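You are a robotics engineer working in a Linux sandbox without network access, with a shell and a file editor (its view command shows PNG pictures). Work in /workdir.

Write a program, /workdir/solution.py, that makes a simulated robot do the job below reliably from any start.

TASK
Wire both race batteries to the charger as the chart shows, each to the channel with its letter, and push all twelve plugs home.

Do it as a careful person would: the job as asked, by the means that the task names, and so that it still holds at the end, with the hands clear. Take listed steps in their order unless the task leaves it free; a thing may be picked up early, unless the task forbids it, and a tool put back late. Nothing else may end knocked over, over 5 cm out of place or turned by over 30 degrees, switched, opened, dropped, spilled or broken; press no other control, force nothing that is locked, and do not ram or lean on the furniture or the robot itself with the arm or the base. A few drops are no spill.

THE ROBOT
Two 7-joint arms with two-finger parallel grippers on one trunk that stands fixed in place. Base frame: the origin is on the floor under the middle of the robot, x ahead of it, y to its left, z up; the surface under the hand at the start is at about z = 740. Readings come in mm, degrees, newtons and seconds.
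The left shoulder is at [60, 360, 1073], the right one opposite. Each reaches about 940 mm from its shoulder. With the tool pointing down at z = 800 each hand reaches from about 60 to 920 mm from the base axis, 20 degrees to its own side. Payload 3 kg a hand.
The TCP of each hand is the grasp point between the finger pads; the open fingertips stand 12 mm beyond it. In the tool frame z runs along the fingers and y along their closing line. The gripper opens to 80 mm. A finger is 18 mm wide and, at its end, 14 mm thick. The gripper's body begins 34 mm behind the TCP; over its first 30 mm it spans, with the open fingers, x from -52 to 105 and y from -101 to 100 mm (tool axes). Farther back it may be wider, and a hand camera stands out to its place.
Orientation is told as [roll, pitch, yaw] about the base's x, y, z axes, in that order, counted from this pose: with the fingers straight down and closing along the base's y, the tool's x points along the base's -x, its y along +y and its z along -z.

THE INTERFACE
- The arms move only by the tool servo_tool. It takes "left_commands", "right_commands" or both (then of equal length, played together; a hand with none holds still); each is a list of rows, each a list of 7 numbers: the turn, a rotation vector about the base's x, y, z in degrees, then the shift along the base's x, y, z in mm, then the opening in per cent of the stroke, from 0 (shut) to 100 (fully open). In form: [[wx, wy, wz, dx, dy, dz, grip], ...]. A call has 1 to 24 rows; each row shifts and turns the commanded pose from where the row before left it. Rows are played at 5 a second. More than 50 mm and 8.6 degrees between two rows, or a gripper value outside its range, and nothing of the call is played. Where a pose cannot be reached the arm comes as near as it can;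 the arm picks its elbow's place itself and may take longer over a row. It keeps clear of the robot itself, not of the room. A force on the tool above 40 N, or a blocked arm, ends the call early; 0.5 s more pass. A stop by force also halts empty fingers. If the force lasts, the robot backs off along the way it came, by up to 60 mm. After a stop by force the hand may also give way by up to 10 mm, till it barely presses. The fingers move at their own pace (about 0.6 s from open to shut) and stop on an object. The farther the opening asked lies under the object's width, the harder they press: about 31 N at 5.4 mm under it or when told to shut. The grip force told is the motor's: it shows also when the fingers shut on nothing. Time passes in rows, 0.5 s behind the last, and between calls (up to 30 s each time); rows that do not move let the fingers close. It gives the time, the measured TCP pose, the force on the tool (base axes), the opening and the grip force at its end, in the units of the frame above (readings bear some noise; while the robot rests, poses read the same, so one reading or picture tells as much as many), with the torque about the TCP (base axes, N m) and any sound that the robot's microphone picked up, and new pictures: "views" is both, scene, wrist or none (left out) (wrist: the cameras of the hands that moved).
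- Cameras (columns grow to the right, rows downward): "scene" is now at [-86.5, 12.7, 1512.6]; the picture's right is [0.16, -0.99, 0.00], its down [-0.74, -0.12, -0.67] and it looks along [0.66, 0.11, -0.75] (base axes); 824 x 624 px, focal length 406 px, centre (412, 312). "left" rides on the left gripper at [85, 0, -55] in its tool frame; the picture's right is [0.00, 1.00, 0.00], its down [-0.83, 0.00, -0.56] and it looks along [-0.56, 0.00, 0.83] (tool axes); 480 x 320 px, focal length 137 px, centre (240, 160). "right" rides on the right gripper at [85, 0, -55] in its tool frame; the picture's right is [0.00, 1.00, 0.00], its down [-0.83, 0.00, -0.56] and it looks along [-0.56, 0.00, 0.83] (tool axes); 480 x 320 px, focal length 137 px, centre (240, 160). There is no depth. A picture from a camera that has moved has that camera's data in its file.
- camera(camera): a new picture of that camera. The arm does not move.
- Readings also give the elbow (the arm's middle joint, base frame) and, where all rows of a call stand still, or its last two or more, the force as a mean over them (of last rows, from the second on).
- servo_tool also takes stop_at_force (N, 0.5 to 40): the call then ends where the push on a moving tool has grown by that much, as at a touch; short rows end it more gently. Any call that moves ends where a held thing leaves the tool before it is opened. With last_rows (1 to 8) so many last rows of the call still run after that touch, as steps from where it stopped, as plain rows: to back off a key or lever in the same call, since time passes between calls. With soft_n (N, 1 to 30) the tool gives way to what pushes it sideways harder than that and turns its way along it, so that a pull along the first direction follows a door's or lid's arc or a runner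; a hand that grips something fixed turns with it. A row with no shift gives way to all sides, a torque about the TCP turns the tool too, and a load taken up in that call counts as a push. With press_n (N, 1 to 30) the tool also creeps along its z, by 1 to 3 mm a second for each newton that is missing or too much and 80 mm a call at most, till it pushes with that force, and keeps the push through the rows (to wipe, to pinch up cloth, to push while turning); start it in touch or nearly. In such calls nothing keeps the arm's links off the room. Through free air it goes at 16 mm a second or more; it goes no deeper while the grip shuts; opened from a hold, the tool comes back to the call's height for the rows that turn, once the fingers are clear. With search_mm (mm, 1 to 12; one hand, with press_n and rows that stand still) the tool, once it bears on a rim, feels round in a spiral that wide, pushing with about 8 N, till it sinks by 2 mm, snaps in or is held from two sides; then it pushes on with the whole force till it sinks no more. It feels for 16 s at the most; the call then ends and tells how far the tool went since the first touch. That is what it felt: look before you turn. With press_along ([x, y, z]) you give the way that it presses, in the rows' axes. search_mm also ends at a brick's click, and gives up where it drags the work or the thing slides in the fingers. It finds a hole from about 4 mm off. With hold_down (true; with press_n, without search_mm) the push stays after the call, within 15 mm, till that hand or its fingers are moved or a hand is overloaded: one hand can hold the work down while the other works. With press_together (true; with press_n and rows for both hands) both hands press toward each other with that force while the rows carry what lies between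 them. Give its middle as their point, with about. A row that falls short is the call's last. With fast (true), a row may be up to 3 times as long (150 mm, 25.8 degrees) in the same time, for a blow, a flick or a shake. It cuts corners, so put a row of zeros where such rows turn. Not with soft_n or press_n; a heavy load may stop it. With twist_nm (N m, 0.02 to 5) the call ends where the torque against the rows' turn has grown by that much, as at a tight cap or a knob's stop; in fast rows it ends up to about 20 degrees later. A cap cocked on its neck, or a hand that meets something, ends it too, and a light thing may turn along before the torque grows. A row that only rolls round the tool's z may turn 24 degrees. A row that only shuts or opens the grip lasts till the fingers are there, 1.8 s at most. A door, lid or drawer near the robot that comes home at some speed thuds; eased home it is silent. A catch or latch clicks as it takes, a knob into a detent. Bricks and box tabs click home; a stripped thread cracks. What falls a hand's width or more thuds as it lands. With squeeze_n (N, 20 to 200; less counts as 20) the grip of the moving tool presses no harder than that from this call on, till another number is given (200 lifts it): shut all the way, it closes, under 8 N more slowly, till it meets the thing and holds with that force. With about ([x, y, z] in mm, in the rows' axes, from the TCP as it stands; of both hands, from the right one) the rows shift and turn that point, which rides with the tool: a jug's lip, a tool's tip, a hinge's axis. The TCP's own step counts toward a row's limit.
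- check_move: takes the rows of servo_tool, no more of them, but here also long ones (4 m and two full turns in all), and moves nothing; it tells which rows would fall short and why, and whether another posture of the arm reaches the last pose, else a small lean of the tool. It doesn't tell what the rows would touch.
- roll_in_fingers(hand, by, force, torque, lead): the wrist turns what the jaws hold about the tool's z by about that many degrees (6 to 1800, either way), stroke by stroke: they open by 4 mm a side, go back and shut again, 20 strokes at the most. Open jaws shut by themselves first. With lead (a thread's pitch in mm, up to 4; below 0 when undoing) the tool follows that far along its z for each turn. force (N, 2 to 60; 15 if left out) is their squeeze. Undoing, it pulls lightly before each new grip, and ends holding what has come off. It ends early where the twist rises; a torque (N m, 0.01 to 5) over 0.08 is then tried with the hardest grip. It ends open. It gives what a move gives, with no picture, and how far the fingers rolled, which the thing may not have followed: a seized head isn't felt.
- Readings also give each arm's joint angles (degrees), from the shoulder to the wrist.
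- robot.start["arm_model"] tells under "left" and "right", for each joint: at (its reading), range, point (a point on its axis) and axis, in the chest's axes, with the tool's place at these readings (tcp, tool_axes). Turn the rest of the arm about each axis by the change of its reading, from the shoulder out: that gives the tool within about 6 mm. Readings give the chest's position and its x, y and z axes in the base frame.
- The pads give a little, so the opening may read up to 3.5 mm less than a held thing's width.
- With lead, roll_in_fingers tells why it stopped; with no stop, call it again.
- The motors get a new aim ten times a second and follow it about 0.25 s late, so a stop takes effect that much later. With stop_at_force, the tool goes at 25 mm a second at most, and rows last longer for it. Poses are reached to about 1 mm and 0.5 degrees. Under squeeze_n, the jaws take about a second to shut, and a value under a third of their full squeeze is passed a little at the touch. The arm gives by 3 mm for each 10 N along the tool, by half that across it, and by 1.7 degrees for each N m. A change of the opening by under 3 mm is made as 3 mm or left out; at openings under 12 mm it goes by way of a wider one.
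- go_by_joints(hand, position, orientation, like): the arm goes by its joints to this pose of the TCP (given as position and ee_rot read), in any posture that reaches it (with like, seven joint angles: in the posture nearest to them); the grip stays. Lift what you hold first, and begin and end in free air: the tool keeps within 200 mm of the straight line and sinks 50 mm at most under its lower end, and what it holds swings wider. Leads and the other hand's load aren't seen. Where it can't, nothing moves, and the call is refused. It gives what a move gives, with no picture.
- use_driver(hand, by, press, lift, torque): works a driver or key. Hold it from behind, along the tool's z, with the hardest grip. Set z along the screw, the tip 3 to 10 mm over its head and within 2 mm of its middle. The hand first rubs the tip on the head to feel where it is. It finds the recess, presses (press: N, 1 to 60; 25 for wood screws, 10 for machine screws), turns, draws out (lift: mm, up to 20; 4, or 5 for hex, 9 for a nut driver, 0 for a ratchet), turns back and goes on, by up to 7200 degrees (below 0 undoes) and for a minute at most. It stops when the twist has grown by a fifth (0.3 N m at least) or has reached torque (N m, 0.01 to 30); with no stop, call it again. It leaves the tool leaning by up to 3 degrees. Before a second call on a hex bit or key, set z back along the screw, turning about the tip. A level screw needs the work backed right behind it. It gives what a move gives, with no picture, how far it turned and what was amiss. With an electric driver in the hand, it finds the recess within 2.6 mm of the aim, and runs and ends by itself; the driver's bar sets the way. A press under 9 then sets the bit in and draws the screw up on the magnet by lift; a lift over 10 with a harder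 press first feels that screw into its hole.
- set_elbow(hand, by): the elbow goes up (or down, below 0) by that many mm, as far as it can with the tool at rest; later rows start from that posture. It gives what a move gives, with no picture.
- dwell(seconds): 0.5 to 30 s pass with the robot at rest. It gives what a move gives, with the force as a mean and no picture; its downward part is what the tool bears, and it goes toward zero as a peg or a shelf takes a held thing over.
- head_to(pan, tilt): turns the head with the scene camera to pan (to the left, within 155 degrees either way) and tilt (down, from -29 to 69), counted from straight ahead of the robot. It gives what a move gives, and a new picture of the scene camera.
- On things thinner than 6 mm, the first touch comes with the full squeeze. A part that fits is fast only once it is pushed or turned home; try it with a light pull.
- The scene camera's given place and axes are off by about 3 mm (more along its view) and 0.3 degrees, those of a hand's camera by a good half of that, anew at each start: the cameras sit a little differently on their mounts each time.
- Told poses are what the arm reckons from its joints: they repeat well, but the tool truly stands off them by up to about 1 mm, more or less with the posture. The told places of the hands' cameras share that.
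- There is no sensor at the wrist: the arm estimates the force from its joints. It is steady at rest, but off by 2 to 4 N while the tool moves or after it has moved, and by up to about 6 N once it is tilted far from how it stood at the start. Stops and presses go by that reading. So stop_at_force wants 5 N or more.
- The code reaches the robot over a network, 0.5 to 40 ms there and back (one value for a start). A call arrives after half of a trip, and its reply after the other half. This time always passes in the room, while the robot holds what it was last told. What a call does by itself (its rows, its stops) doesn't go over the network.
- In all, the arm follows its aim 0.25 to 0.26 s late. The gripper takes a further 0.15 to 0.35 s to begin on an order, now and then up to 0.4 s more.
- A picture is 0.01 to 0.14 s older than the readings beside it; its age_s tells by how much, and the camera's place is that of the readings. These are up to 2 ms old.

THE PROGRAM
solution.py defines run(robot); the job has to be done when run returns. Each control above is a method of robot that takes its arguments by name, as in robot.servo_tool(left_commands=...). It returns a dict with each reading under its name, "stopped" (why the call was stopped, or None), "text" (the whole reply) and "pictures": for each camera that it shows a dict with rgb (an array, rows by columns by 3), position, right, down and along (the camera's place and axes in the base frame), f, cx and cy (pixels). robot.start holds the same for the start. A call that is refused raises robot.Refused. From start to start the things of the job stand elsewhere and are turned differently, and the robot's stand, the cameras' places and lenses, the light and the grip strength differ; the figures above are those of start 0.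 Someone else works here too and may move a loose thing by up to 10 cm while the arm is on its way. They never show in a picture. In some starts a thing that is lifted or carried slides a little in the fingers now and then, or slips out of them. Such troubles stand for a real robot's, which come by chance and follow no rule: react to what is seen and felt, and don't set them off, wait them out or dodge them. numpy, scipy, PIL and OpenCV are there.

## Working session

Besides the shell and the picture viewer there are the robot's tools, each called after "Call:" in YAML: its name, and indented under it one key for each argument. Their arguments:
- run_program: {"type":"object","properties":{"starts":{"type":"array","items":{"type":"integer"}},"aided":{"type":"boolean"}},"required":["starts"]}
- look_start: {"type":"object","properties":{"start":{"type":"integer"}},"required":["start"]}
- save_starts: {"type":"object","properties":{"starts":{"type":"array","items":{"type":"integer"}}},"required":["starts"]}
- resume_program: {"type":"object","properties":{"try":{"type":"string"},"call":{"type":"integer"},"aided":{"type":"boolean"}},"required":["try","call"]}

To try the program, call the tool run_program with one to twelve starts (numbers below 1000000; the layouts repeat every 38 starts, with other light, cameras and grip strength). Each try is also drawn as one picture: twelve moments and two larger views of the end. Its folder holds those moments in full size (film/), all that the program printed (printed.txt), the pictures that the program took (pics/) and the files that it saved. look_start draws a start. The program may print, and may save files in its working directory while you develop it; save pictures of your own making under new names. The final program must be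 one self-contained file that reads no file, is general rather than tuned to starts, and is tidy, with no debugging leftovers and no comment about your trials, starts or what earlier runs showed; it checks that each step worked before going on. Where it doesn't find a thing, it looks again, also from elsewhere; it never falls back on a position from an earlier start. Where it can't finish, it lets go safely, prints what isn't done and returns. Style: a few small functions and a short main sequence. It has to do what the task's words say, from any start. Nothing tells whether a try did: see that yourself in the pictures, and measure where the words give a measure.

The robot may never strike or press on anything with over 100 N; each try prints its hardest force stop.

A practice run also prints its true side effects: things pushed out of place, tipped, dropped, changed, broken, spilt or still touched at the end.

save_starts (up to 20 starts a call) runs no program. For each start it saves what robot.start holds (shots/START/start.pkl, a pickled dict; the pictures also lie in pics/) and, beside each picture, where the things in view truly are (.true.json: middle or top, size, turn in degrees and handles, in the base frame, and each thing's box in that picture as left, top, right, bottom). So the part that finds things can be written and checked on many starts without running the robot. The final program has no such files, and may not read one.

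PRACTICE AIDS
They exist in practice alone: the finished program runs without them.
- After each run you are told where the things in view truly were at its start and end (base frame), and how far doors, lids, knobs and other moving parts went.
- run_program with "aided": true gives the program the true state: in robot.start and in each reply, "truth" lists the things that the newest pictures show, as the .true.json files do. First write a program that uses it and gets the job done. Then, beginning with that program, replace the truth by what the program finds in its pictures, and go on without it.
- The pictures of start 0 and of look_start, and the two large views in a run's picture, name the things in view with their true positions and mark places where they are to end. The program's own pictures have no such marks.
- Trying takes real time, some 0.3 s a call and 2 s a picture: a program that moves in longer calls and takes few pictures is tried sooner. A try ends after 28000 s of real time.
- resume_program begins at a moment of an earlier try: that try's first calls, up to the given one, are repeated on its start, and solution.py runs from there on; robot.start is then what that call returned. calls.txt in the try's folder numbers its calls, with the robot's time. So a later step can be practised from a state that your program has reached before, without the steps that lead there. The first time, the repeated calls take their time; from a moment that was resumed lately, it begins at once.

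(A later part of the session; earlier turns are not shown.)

View /workdir/v/b0.png

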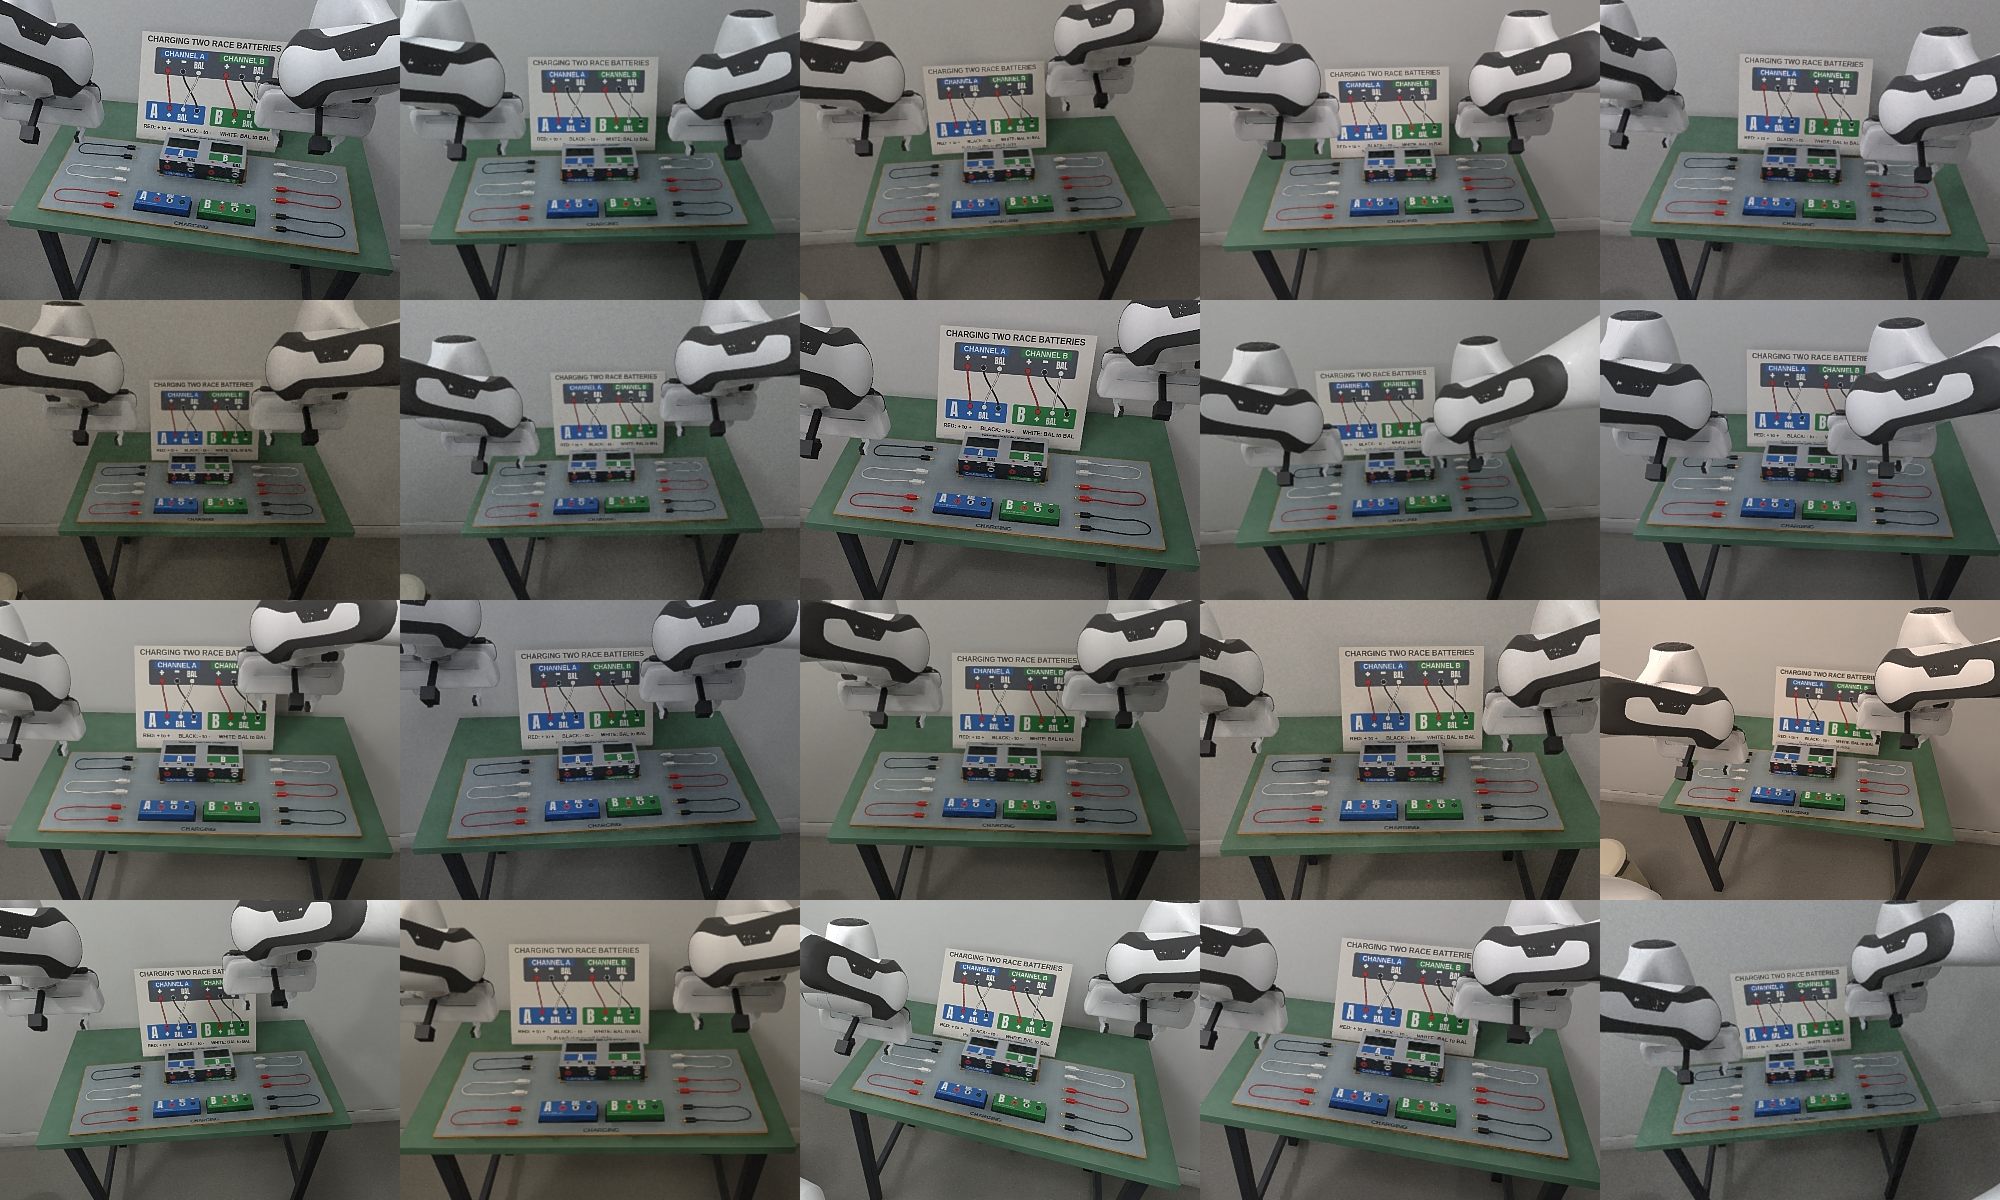

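View /workdir/v/b1.png

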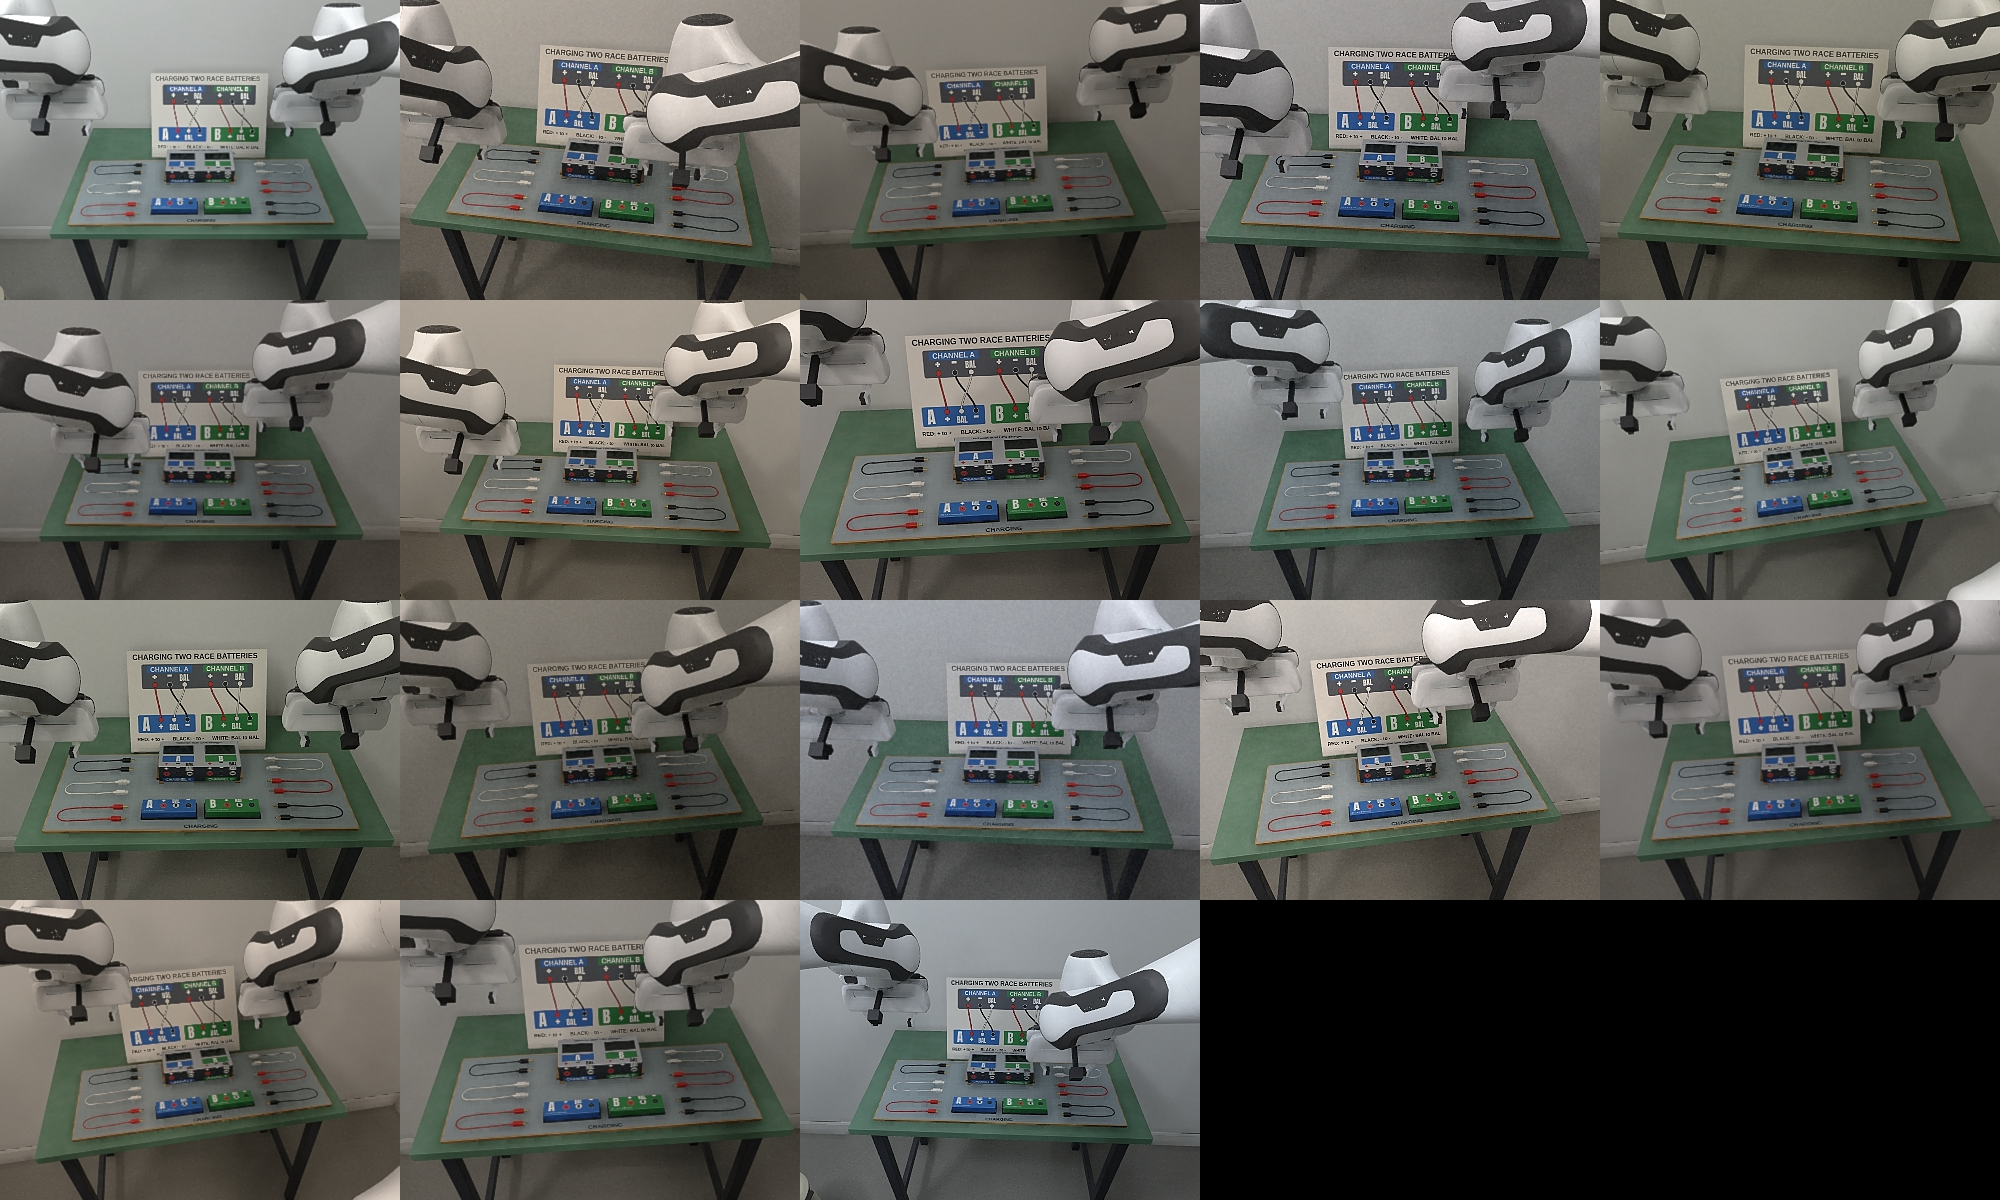

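```bash
cd /workdir; mkdir -p dev; cat > dev/geo.py <<'E'
import numpy as np, json, glob, os
from PIL import Image
def load(path):
    c=json.load(open(path.replace('.png','.json')))
    c={k:(np.array(v) if isinstance(v,list) else v) for k,v in c.items()}
    c['rgb']=np.array(Image.open(path).convert('RGB'))
    return c
def ray(c,u,v): 
    d=c['along']+c['right']*(u-c['cx'])/c['f']+c['down']*(v-c['cy'])/c['f']; return d/np.linalg.norm(d)
def onz(c,u,v,z):
    d=ray(c,u,v); return c['position']+d*(z-c['position'][2])/d[2]
def proj(c,P):
    q=np.asarray(P,float)-c['position']; z=q@c['along']
    return np.stack([c['cx']+c['f']*(q@c['right'])/z,c['cy']+c['f']*(q@c['down'])/z],-1)
def tri(obs):
    A=np.zeros((3,3));b=np.zeros(3)
    for c,u,v in obs:
        d=ray(c,u,v);M=np.eye(3)-np.outer(d,d);A+=M;b+=M@c['position']
    return np.linalg.solve(A,b)
E
python3 -c "
import sys; sys.path.insert(0,'dev')
from geo import *
c=load('shots/0/pics/000_scene.png')
f=lambda x,y,z: print(onz(c,270+x/4,115+y/4,z).round())
f(517,722,775);f(568,729,775);f(616,736,775);f(776,758,775);f(826,765,775);f(878,772,775)
print('charger bottom');f(530,628,749);f(860,668,749)
print('board');f(40,758,749);f(1322,937,749);f(1272,596,749);f(200,478,749)
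print('chart');f(435,478,740);f(990,535,740)
"

```

```text
[613. 160. 775.]
[612. 128. 775.]
[611.  97. 775.]
[609.  -3. 775.]
[608. -34. 775.]
[607. -66. 775.]
charger bottom
[728. 173. 749.]
[725. -53. 749.]
board
[557. 461. 749.]
[ 543. -329.  749.]
[ 845. -336.  749.]
[852. 450. 749.]
chart
[892. 277. 740.]
[ 892. -143.  740.]
```

```bash
cd /workdir; cat > dev/lib0.py <<'E'
import numpy as np
from scipy.spatial.transform import Rotation as Rot
R0 = np.diag([-1.0, 1.0, -1.0])
def rpy(r,p,y): return Rot.from_euler('xyz',[r,p,y],degrees=True).as_matrix()@R0
class Arm:
    def __init__(s, robot, side):
        s.robot, s.side = robot, side; s.take(robot.start); s.grip = 100.0 if s.gap>70 else (s.gap/0.8 if robot.start[side+'_gripper_force']<3 else 0)
    def take(s, r):
        s.r=r; s.p=np.array(r[s.side+'_position'],float); s.R=rpy(*r[s.side+'_ee_rot']); s.gap=r[s.side+'_finger_gap']; s.F=np.array(r[s.side+'_wrist_force'])
    def rows(s,p,R,step=40,turn=8,n=None):
        w=Rot.from_matrix(R@s.R.T).as_rotvec(degrees=True); d=np.asarray(p,float)-s.p
        n=n or int(max(1,np.ceil(np.linalg.norm(d)/step),np.ceil(np.linalg.norm(w)/turn)))
        return [[*(w/n),*(d/n),s.grip]]*n
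    def play(s,rows,**k):
        for i in range(0,len(rows),24):
            r=s.robot.servo_tool(**{s.side+'_commands':[[float(x) for x in q] for q in rows[i:i+24]]},**k); s.take(r)
            if r['stopped']: print('STOP',r['stopped']); break
        return r
    def go(s,p,R=None,step=40,turn=8,**k):
        R=s.R if R is None else R
        r=s.play(s.rows(p,R,step,turn),**k)
        print(s.side,'go',np.round(p,1),'->',s.p,r[s.side+'_ee_rot'],'F',s.F,'gap',s.gap,'t',r['clock'])
        return r
    def jaw(s,mm,n=1,**k):
        s.grip=mm/0.8; r=s.play([[0]*6+[s.grip]]*n,**k); print('jaw',mm,s.gap,r[s.side+'_gripper_force']); return r
    def pic(s): return s.robot.camera(camera=s.side)['pictures'][s.side]
E
cat > dev/e1.py <<'E'
def run(robot):
    L=Arm(robot,'left'); Rr=Arm(robot,'right')
    Rr.go([480,-380,1030])
    r=robot.camera(camera='scene'); print(r['text']); print(r.keys()); print(r.get('truth'))
    L.go([640,280,850],rpy(0,0,0)); L.pic()
    L.go([690,280,800],rpy(0,0,0)); L.pic()
    L.go([690,280,800],rpy(0,0,-90)); L.pic()
    L.go([690,280,830],rpy(0,0,0));
    L.go([640,125,830],rpy(0,0,0)); L.pic()
    L.go([680,125,800],rpy(0,0,0)); L.pic()
    L.go([690,110,775],rpy(0,0,0)); L.pic()
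    L.go([690,125,830],rpy(0,0,0)); 
    L.go([690,10,830],rpy(0,0,0)); L.pic()
    L.go([695,10,775],rpy(0,0,0)); L.pic()
    L.go([690,10,850],rpy(0,0,0)); 
    L.go([640,-30,830],rpy(0,0,0)); L.pic()
    L.go([640,-30,800],rpy(0,0,0)); L.pic()
    robot.camera(camera='scene')
    L.go([640,200,900],rpy(0,0,0)); 
    r=L.go([640,125,900],rpy(0,0,0)); L.pic()
    print(r['text'])
E
cat dev/lib0.py dev/e1.py > solution.py
```

```text
(no output)
```

Call:
run_program:
  starts: [0]
  aided: true

```text
start 0: the program ran to its end; ended at 25 s after 29 calls; force stops 0; side effects: none; picture: runs/004_start0/film.png
truly, at the start (base frame, mm): red lead middle [614.0, 372.0, 752.0]; red plug middle [591.0, 278.0, 754.0], turned 179.0 degrees; red plug middle [633.0, 277.0, 754.0], turned 179.0 degrees; white lead middle [712.0, 370.0, 752.0]; white plug middle [689.0, 279.0, 754.0], turned 179.0 degrees; white plug middle [731.0, 279.0, 754.0], turned 179.0 degrees; black lead middle [809.0, 368.0, 752.0]; black plug middle [787.0, 274.0, 754.0], turned 179.0 degrees; black plug middle [829.0, 274.0, 754.0], turned 179.0 degrees; black lead middle [602.0, -245.0, 752.0]; black plug middle [583.0, -151.0, 754.0], turned -1.0 degrees; black plug middle [625.0, -151.0, 754.0], turned -1.0 degrees; red lead middle [700.0, -247.0, 752.0]; red plug middle [681.0, -153.0, 754.0], turned -1.0 degrees; red plug middle [723.0, -153.0, 754.0], turned -1.0 degrees; white lead middle [798.0, -248.0, 752.0]
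truly, at the end (base frame, mm): red lead middle [614.0, 372.0, 752.0]; red plug middle [591.0, 278.0, 754.0], turned 179.0 degrees; red plug middle [633.0, 277.0, 754.0], turned 179.0 degrees; white lead middle [712.0, 370.0, 752.0]; white plug middle [689.0, 279.0, 754.0], turned 179.0 degrees; white plug middle [731.0, 279.0, 754.0], turned 179.0 degrees; black lead middle [809.0, 368.0, 752.0]; black plug middle [787.0, 274.0, 754.0], turned 179.0 degrees; black plug middle [829.0, 274.0, 754.0], turned 179.0 degrees; black lead middle [602.0, -245.0, 752.0]; black plug middle [583.0, -151.0, 754.0], turned -1.0 degrees; black plug middle [625.0, -151.0, 754.0], turned -1.0 degrees; red lead middle [700.0, -247.0, 752.0]; red plug middle [681.0, -153.0, 754.0], turned -1.0 degrees; red plug middle [723.0, -153.0, 754.0], turned -1.0 degrees; white lead middle [798.0, -248.0, 752.0]
'size': [12.0, 11.0, 47.0], 'yaw': -1.0, 'tilt': 90, 'foot_top_z': [749.0, 760.0]}, {'name': 'white lead', 'centre': [798.0, -248.0, 752.0], 'corners': [[778.0, -177.0, 754.0], [780.0, -300.0, 751.0], [812.0, -305.0, 751.0], [820.0, -178.0, 754.0]], 'top_z': 754.0}]
left go [640 280 850] -> [640.3 279.9 850.6] [0.0, 0.2, 0.0] F [-0.9 -0.1  0.9] gap 79.9 t 3.7
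left go [690 280 800] -> [690.6 280.1 799.9] [0.0, 0.2, 0.0] F [-2.3 -0.4  1.5] gap 79.9 t 4.7
left go [690 280 800] -> [689.2 279.6 799.7] [-0.1, -0.3, -90.1] F [-0.6 -0.2  0.3] gap 79.9 t 7.7
left go [690 280 830] -> [690.2 280.7 829.5] [-0.1, -0.3, 0.4] F [-0.9  0.2 -0.6] gap 79.9 t 10.7
left go [640 125 830] -> [639.9 125.2 830.1] [0.5, 0.2, -0.2] F [-0.6  1.7 -0.4] gap 79.9 t 12.2
left go [680 125 800] -> [680.  124.9 799.5] [-0.2, 0.2, -0.3] F [-2.2 -0.2  0.2] gap 79.9 t 13.2
left go [690 110 775] -> [690.3 109.5 775.5] [-0.1, -0.1, 0.2] F [-1.4  0.6 -1. ] gap 79.9 t 14.1
left go [690 125 830] -> [690.2 125.7 829.8] [-0.1, -0.2, 0.3] F [-1.4  0.2 -0.7] gap 79.9 t 15.3
left go [690  10 830] -> [689.7   9.5 830.1] [0.1, 0.0, -0.1] F [-0.5 -0.3  0.5] gap 79.9 t 17.1
left go [695  10 775] -> [695.3   9.7 775.3] [0.1, 0.0, -0.1] F [-0.5 -1.1  0.1] gap 79.9 t 18.9
left go [690  10 850] -> [689.3  10.7 849. ] [0.1, 0.0, -0.1] F [-1.4  0.6 -0.3] gap 79.9 t 19.9
left go [640 -30 830] -> [641.1 -30.6 831.2] [0.0, 0.0, 0.0] F [-0.8  0.3  0.4] gap 79.9 t 20.8
left go [640 -30 800] -> [639.8 -30.  799.8] [0.0, 0.2, 0.0] F [-0.3  0.1 -0.6] gap 79.9 t 21.7
left go [640 200 900] -> [639.5 199.7 900.2] [-0.2, 0.0, -0.1] F [-1.3 -0.1 -0.2] gap 79.9 t 23.8
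left go [640 125 900] -> [640.3 126.5 899.7] [0.3, 0.0, 0.1] F [-1.   0.9 -0.4] gap 79.9 t 24.7
clock: 24.7
left_position: [640.3, 126.5, 899.7]
left_ee_rot: [0.3, 0.0, 0.1]
left_wrist_force: [-1.0, 0.9, -0.4]
left_torque: [-0.14, -0.02, 0.05]
left_finger_gap: 79.9
left_gripper_force: 0.0
left_joint angles: [17.4, 25.5, 4.9, 110.1, -3.4, 44.7, 24.3]
left_elbow: [258.9, 290.0, 1323.0]
right_position: [479.8, -380.1, 1030.4]
right_ee_rot: [0.0, 0.1, 0.1]
right_wrist_force: [-0.1, -0.2, 0.1]
right_torque: [-0.02, 0.07, -0.2]
right_finger_gap: 79.9
right_gripper_force: 0.0
right_joint angles: [6.8, -19.4, -9.3, 145.5, -3.8, 53.8, 0.1]
right_elbow: [34.0, -376.9, 1397.8]
left joints allow a turn about the tool's z of: [260.0, -130.0]
chest position: [-0.1, 0.4, 1073.1]
chest axes: [[1.0, 0.0, 0.0], [0.0, 1.0, -0.0003], [0.0, 0.0003, 1.0]]
head pan, tilt: [9.3, 48.2]
```

```bash
cd /workdir; ls -R runs/004_start0; cat runs/004_start0/calls.txt | head -40; head -c 2500 runs/004_start0/printed.txt; cat > dev/mont.py <<'E'
import sys
from PIL import Image, ImageDraw
def mont(files,out,cols=2,scale=2,crop=None):
    ims=[Image.open(f).convert('RGB') for f in files]
    if crop: ims=[i.crop(crop) for i in ims]
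    ims=[i.resize((int(i.width*scale),int(i.height*scale)),Image.BICUBIC) for i in ims]
    w=max(i.width for i in ims);h=max(i.height for i in ims)
    W=Image.new('RGB',(w*cols,h*((len(ims)+cols-1)//cols)))
    for k,i in enumerate(ims):
        ImageDraw.Draw(i).text((3,3),files[k].split('/')[-1],fill=(255,255,0))
        W.paste(i,((k%cols)*w,(k//cols)*h))
    W.save(out)
if __name__=='__main__':
    crop=None if sys.argv[4]=='-' else tuple(int(x) for x in sys.argv[4].split(','))
    mont(sys.argv[5:],sys.argv[1],int(sys.argv[2]),float(sys.argv[3]),crop)
E
```

```text
runs/004_start0:
calls.txt
film
film.png
pics
printed.txt
solution.py

runs/004_start0/film:
00_0s.png
01_2s.png
02_2s.png
03_8s.png
04_8s.png
05_13s.png
06_13s.png
07_19s.png
08_19s.png
09_22s.png
10_22s.png
11_25s.png

runs/004_start0/pics:
000_left.json
000_left.png
000_right.json
000_right.png
000_scene.json
000_scene.png
002_scene.json
002_scene.png
004_left.json
004_left.png
006_left.json
006_left.png
009_left.json
009_left.png
012_left.json
012_left.png
015_left.json
015_left.png
017_left.json
017_left.png
020_left.json
020_left.png
023_left.json
023_left.png
026_left.json
026_left.png
028_left.json
028_left.png
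029_scene.json
029_scene.png
032_left.json
032_left.png
1 1.9 s servo_tool
2 2.0 s camera
3 3.7 s servo_tool
4 3.8 s camera
5 4.7 s servo_tool
6 4.8 s camera
7 7.7 s servo_tool
8 7.7 s camera
9 10.7 s servo_tool
10 12.2 s servo_tool
11 12.2 s camera
12 13.2 s servo_tool
13 13.2 s camera
14 14.1 s servo_tool
15 14.2 s camera
16 15.3 s servo_tool
17 17.1 s servo_tool
18 17.2 s camera
19 18.9 s servo_tool
20 18.9 s camera
21 19.9 s servo_tool
22 20.8 s servo_tool
23 20.8 s camera
24 21.7 s servo_tool
25 21.8 s camera
26 21.8 s camera
27 23.8 s servo_tool
28 24.7 s servo_tool
29 24.8 s camera
right go [ 480 -380 1030] -> [ 479.4 -380.  1030.6] [0.1, 0.0, 0.2] F [0.9 0.7 1.1] gap 79.9 t 1.9
taken
dict_keys(['stopped', 'text', 'taken', 'truth', 'pictures'])
[{'name': 'red lead', 'centre': [614.0, 372.0, 752.0], 'corners': [[626.0, 429.0, 751.0], [598.0, 429.0, 751.0], [591.0, 301.0, 754.0], [633.0, 300.0, 754.0]], 'top_z': 754.0}, {'name': 'red plug', 'centre': [591.0, 278.0, 754.0], 'size': [12.0, 11.0, 47.0], 'yaw': 179.0, 'tilt': 90, 'foot_top_z': [749.0, 760.0]}, {'name': 'red plug', 'centre': [633.0, 277.0, 754.0], 'size': [12.0, 11.0, 47.0], 'yaw': 179.0, 'tilt': 90, 'foot_top_z': [749.0, 760.0]}, {'name': 'white lead', 'centre': [712.0, 370.0, 752.0], 'corners': [[728.0, 425.0, 751.0], [700.0, 431.0, 751.0], [689.0, 299.0, 754.0], [731.0, 298.0, 754.0]], 'top_z': 754.0}, {'name': 'white plug', 'centre': [689.0, 279.0, 754.0], 'size': [12.0, 11.0, 41.0], 'yaw': 179.0, 'tilt': 90, 'foot_top_z': [749.0, 760.0]}, {'name': 'white plug', 'centre': [731.0, 279.0, 754.0], 'size': [12.0, 11.0, 41.0], 'yaw': 179.0, 'tilt': 90, 'foot_top_z': [749.0, 760.0]}, {'name': 'black lead', 'centre': [809.0, 368.0, 752.0], 'corners': [[826.0, 424.0, 751.0], [791.0, 422.0, 751.0], [787.0, 297.0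, 754.0], [829.0, 296.0, 754.0]], 'top_z': 754.0}, {'name': 'black plug', 'centre': [787.0, 274.0, 754.0], 'size': [12.0, 11.0, 47.0], 'yaw': 179.0, 'tilt': 90, 'foot_top_z': [749.0, 760.0]}, {'name': 'black plug', 'centre': [829.0, 274.0, 754.0], 'size': [12.0, 11.0, 47.0], 'yaw': 179.0, 'tilt': 90, 'foot_top_z': [749.0, 760.0]}, {'name': 'black lead', 'centre': [602.0, -245.0, 752.0], 'corners': [[624.0, -174.0, 754.0], [582.0, -173.0, 754.0], [589.0, -302.0, 751.0], [616.0, -301.0, 751.0]], 'top_z': 754.0}, {'name': 'black plug', 'centre': [583.0, -151.0, 754.0], 'size': [12.0, 11.0, 47.0], 'yaw': -1.0, 'tilt': 90, 'foot_top_z': [749.0, 760.0]}, {'name': 'black plug', 'centre': [625.0, -151.0, 754.0], 'size': [12.0, 11.0, 47.0], 'yaw': -1.0, 'tilt': 90, 'foot_top_z': [749.0, 760.0]}, {'name': 'red lead', 'centre': [700.0, -247.0, 752.0], 'corners': [[722.0, -176.0, 754.0], [680.0, -175.0, 754.0], [685.0, -301.0, 751.0], [719.0, -301.0, 751.0]], 'top_z': 754.0}, {'name': 'red plug', 'centre': [681.0, -153.0, 754.0], 'size': [12.0, 11.0, 47.0], 'yaw': -1.0, 'tilt': 90, 'foot_top_z': [749.0, 760.0]}, {'name': 'red plug', 'centre': [723.0, -153.0, 754.0], 'size': [12.0, 11.0, 47.0], 'yaw': -1.0, 'tilt': 90, 'foot_top_z': [749.0, 760.0]}, {'name': 'white lead', 'centre': [7
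```

```bash
cd /workdir; P=runs/004_start0/pics; python3 dev/mont.py v/a.png 2 2 - $P/004_left.png $P/006_left.png $P/009_left.png $P/012_left.png;  python3 dev/mont.py v/b.png 2 2 - $P/015_left.png $P/017_left.png $P/023_left.png $P/028_left.png
```

```text
(no output)
```

View /workdir/v/a.png

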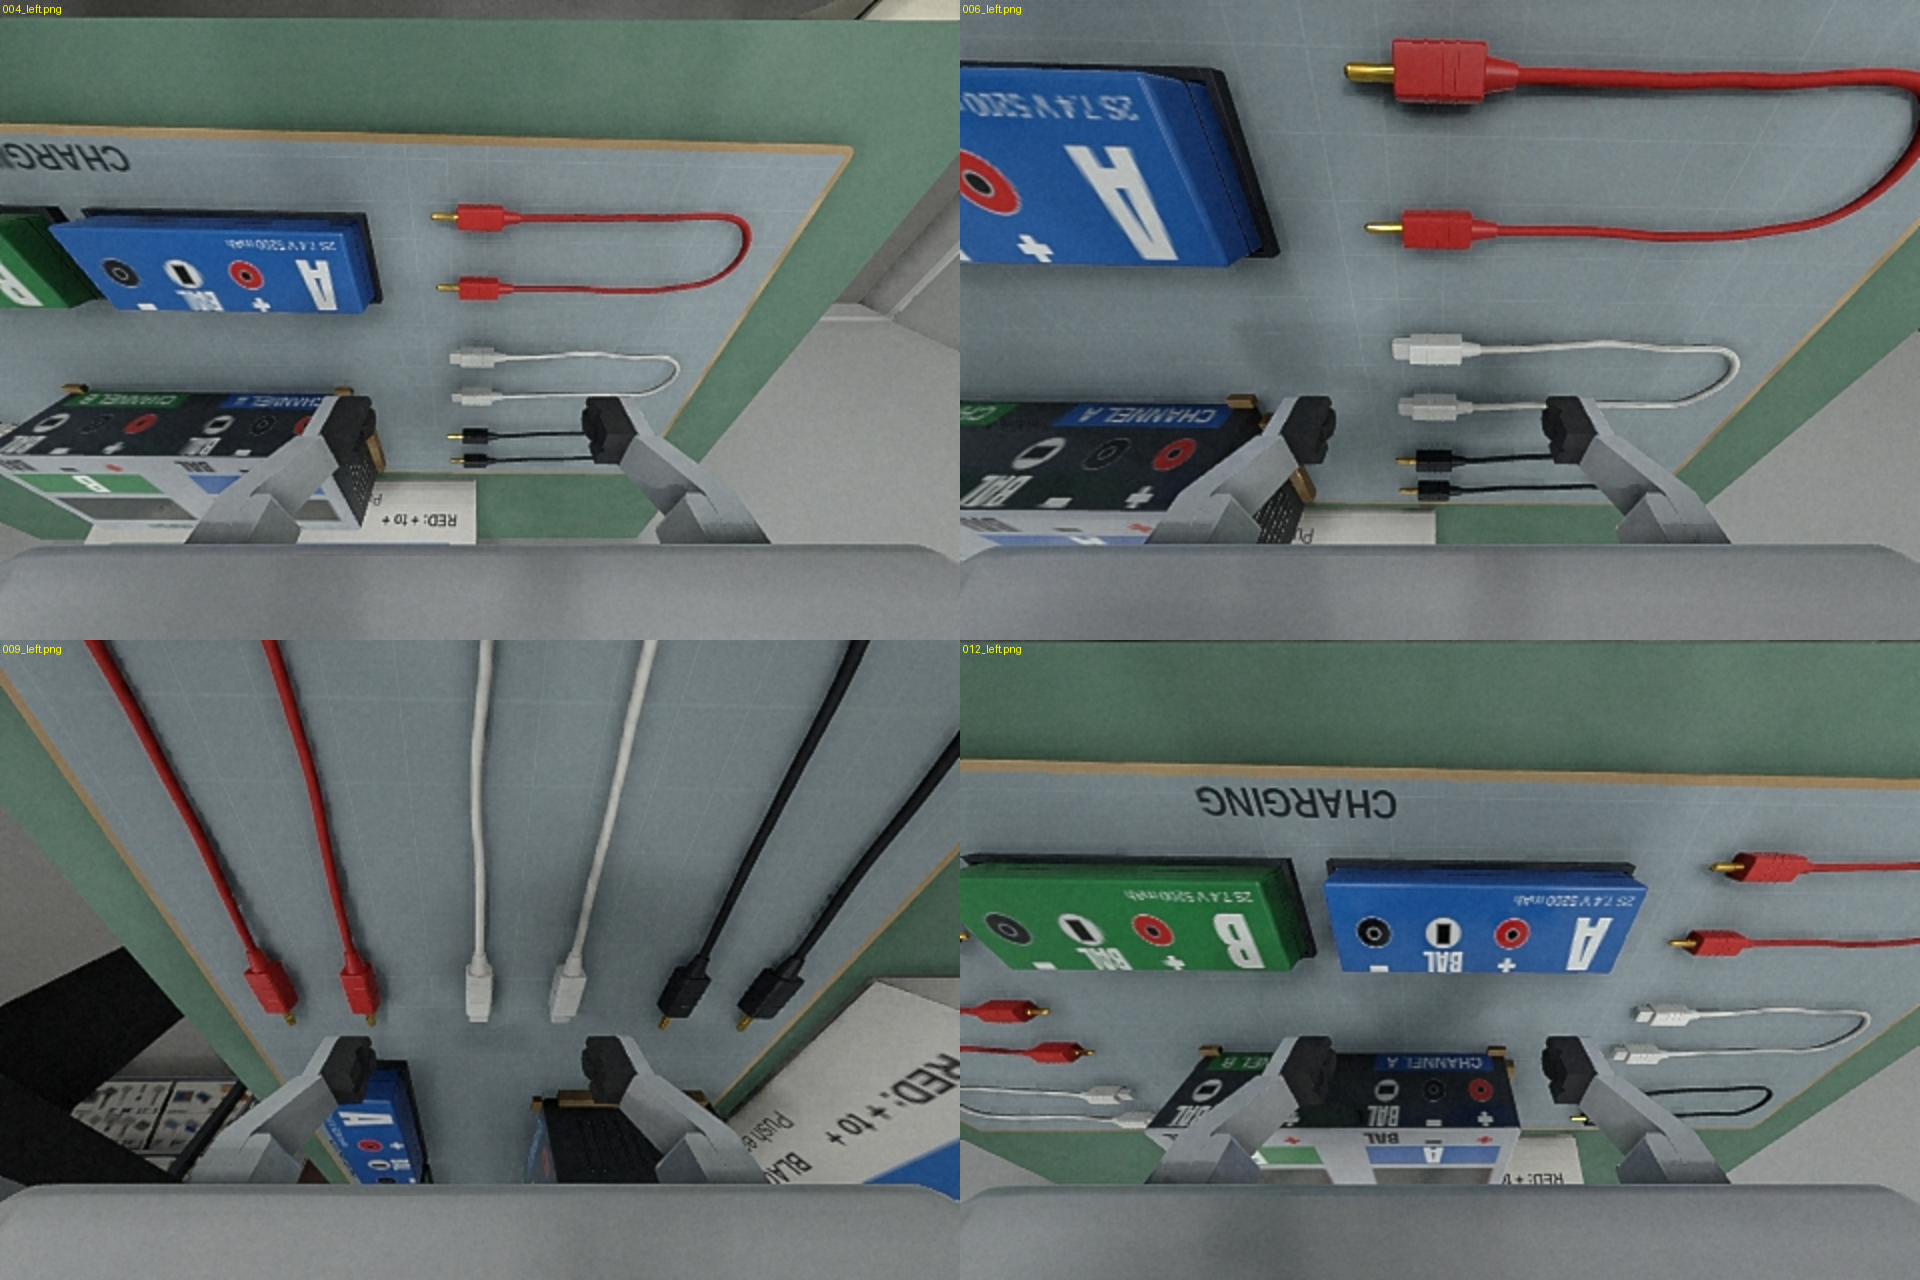

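View /workdir/v/b.png

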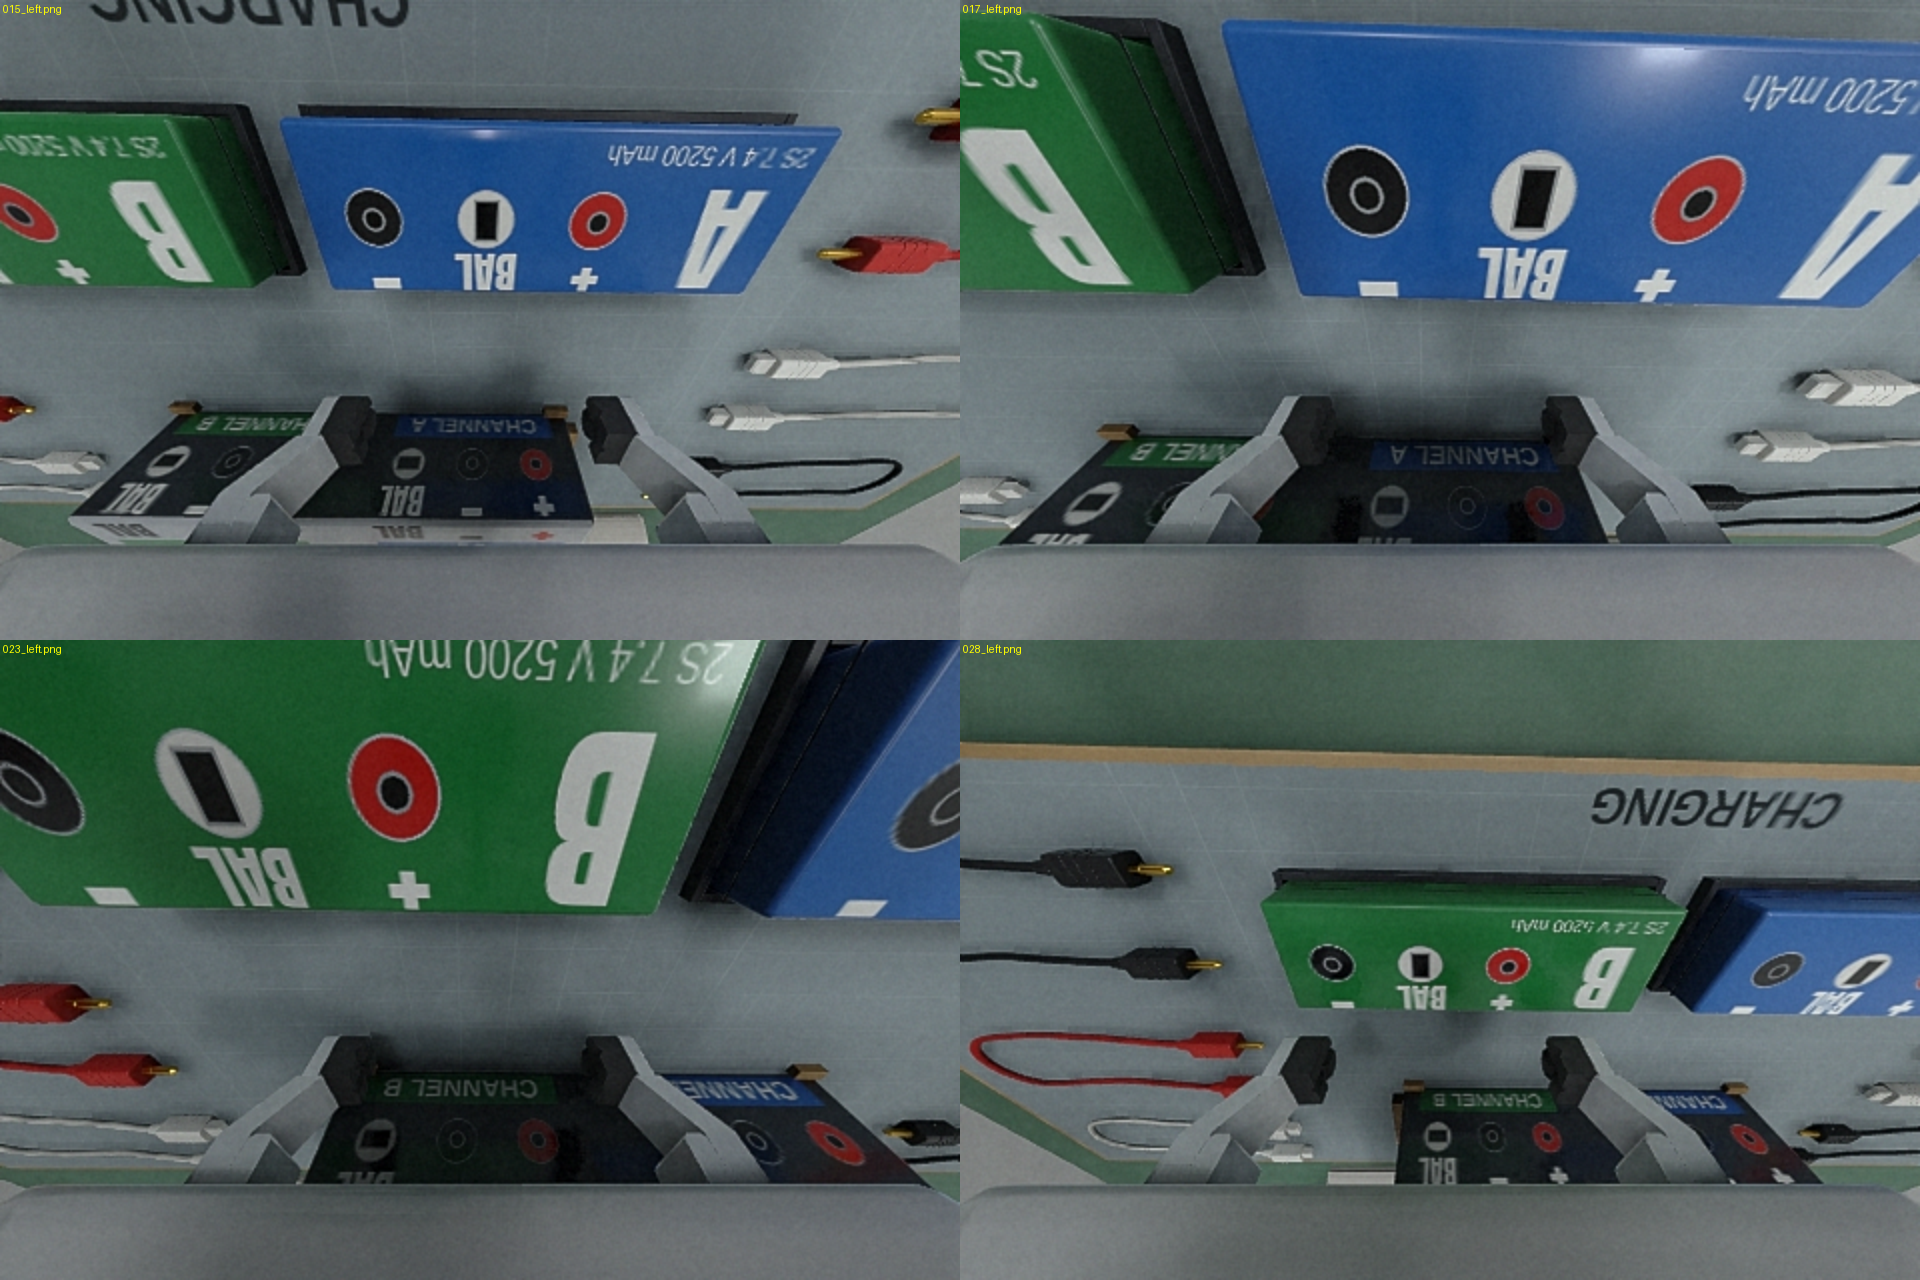

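```bash
cd /workdir; cat > dev/e2.py <<'E'
def run(robot):
    L=Arm(robot,'left'); Rr=Arm(robot,'right')
    Rr.go([480,-380,1030])
    L.go([800,62,900],rpy(0,0,0)); L.pic()
    L.go([720,62,900],rpy(0,-20,0)); L.pic()
    L.go([700,62,830],rpy(0,15,0)); L.pic()
    L.go([660,110,810],rpy(0,-20,0)); L.pic()
    L.go([660,110,810],rpy(0,-40,0)); L.pic()
    L.go([660,110,860],rpy(0,0,0));
    L.go([700,300,860],rpy(0,0,0));
    L.go([700,320,800],rpy(0,0,90)); L.pic()
    L.go([700,320,770],rpy(0,0,90)); L.pic()
    L.go([700,350,775],rpy(0,0,90)); L.pic()
    L.go([700,350,800],rpy(0,0,0)); 
    L.go([750,265,770],rpy(0,0,0)); L.pic()
    L.go([750,265,850],rpy(0,0,0)); 
    L.go([660,270,770],rpy(0,0,0)); L.pic()
    L.go([660,270,850],rpy(0,0,0)); 
E
cat dev/lib0.py dev/e2.py | grep -v "800,62,900" > solution.py
```

```text
(no output)
```

Call:
run_program:
  starts: [0]
  aided: true

```text
start 0: the program ran to its end; ended at 26 s after 24 calls; force stops 0; side effects: none; picture: runs/005_start0/film.png
truly, at the start (base frame, mm): red lead middle [614.0, 372.0, 752.0]; red plug middle [591.0, 278.0, 754.0], turned 179.0 degrees; red plug middle [633.0, 277.0, 754.0], turned 179.0 degrees; white lead middle [712.0, 370.0, 752.0]; white plug middle [689.0, 279.0, 754.0], turned 179.0 degrees; white plug middle [731.0, 279.0, 754.0], turned 179.0 degrees; black lead middle [809.0, 368.0, 752.0]; black plug middle [787.0, 274.0, 754.0], turned 179.0 degrees; black plug middle [829.0, 274.0, 754.0], turned 179.0 degrees; black lead middle [602.0, -245.0, 752.0]; black plug middle [583.0, -151.0, 754.0], turned -1.0 degrees; black plug middle [625.0, -151.0, 754.0], turned -1.0 degrees; red lead middle [700.0, -247.0, 752.0]; red plug middle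 [681.0, -153.0, 754.0], turned -1.0 degrees; red plug middle [723.0, -153.0, 754.0], turned -1.0 degrees; white lead middle [798.0, -248.0, 752.0]
truly, at the end (base frame, mm): red lead middle [614.0, 371.0, 752.0]; red plug middle [591.0, 278.0, 754.0], turned 179.0 degrees; red plug middle [633.0, 277.0, 754.0], turned 179.0 degrees; white lead middle [712.0, 369.0, 752.0]; white plug middle [689.0, 279.0, 754.0], turned 179.0 degrees; white plug middle [731.0, 278.0, 754.0], turned 179.0 degrees; black lead middle [810.0, 367.0, 752.0]; black plug middle [787.0, 274.0, 754.0], turned 179.0 degrees; black lead middle [602.0, -245.0, 752.0]; black plug middle [583.0, -151.0, 754.0], turned -1.0 degrees; black plug middle [625.0, -152.0, 754.0], turned -1.0 degrees; red lead middle [700.0, -247.0, 752.0]; red plug middle [681.0, -153.0, 754.0], turned -1.0 degrees; red plug middle [723.0, -154.0, 754.0], turned -1.0 degrees; white lead middle [798.0, -249.0, 752.0]; white plug middle [779.0, -158.0, 754.0], turned -1.0 degrees
right go [ 480 -380 1030] -> [ 479.2 -380.5 1030.3] [0.1, 0.0, 0.1] F [0.6 0.4 1. ] gap 79.9 t 1.9
left go [720  62 900] -> [719.7  61.7 899.4] [0.0, -19.8, 0.2] F [-2.4 -0.3  0.4] gap 79.9 t 4.6
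left go [700  62 830] -> [700.3  62.1 829.7] [-0.3, 14.9, -0.3] F [-0.8  1.1  0.9] gap 79.9 t 6.4
left go [660 110 810] -> [659.6 110.2 810.6] [0.1, -20.2, 0.0] F [-1.4  0.7 -0.2] gap 79.9 t 8.1
left go [660 110 810] -> [659.6 110.3 809.8] [-0.2, -39.8, 0.2] F [-1.5 -2.2  0.2] gap 79.9 t 9.4
left go [660 110 860] -> [660.5 110.  860.5] [0.1, 0.0, -0.3] F [-0.4  0.5  1. ] gap 79.9 t 11.1
left go [700 300 860] -> [699.7 300.  860. ] [-0.1, 0.0, 0.1] F [-0.5  0.   1.2] gap 79.9 t 12.7
left go [700 320 800] -> [700.4 320.3 799.1] [0.4, -0.1, 90.2] F [-0.8 -0.1 -0.8] gap 79.9 t 15.6
left go [700 320 770] -> [700.1 320.4 771.1] [-0.2, -0.2, 90.1] F [-1.  -0.1  0.9] gap 79.9 t 16.4
left go [700 350 775] -> [699.9 348.4 774.1] [-0.2, 0.3, 90.0] F [-1.2  0.6 -1. ] gap 79.9 t 17.9
left go [700 350 800] -> [700.3 350.5 801.2] [0.3, -0.2, -0.1] F [-1.7 -0.3  0.8] gap 79.9 t 21.6
left go [750 265 770] -> [749.5 268.  770.5] [-0.9, 0.0, -0.4] F [-5.8  7.6  5.1] gap 79.9 t 22.8
left go [750 265 850] -> [750.  262.4 848.9] [0.7, 0.0, 0.1] F [-1.4  1.   0. ] gap 79.9 t 23.9
left go [660 270 770] -> [659.4 270.1 769.7] [0.2, -0.1, 0.2] F [-0.8  0.6 -0.7] gap 79.9 t 25.0
left go [660 270 850] -> [660.5 270.1 850.1] [-0.4, 0.3, 0.2] F [-0.6  0.3 -0.2] gap 79.9 t 26.2
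```

```bash
cd /workdir; P=runs/005_start0/pics; ls $P/*left.png; F=($(ls $P/*left.png)); python3 dev/mont.py v/a.png 2 2 - ${F[@]:1:4};  python3 dev/mont.py v/b.png 2 2 - ${F[@]:6:4}
```

```text
runs/005_start0/pics/000_left.png
runs/005_start0/pics/003_left.png
runs/005_start0/pics/006_left.png
runs/005_start0/pics/008_left.png
runs/005_start0/pics/010_left.png
runs/005_start0/pics/015_left.png
runs/005_start0/pics/017_left.png
runs/005_start0/pics/020_left.png
runs/005_start0/pics/023_left.png
runs/005_start0/pics/027_left.png
```

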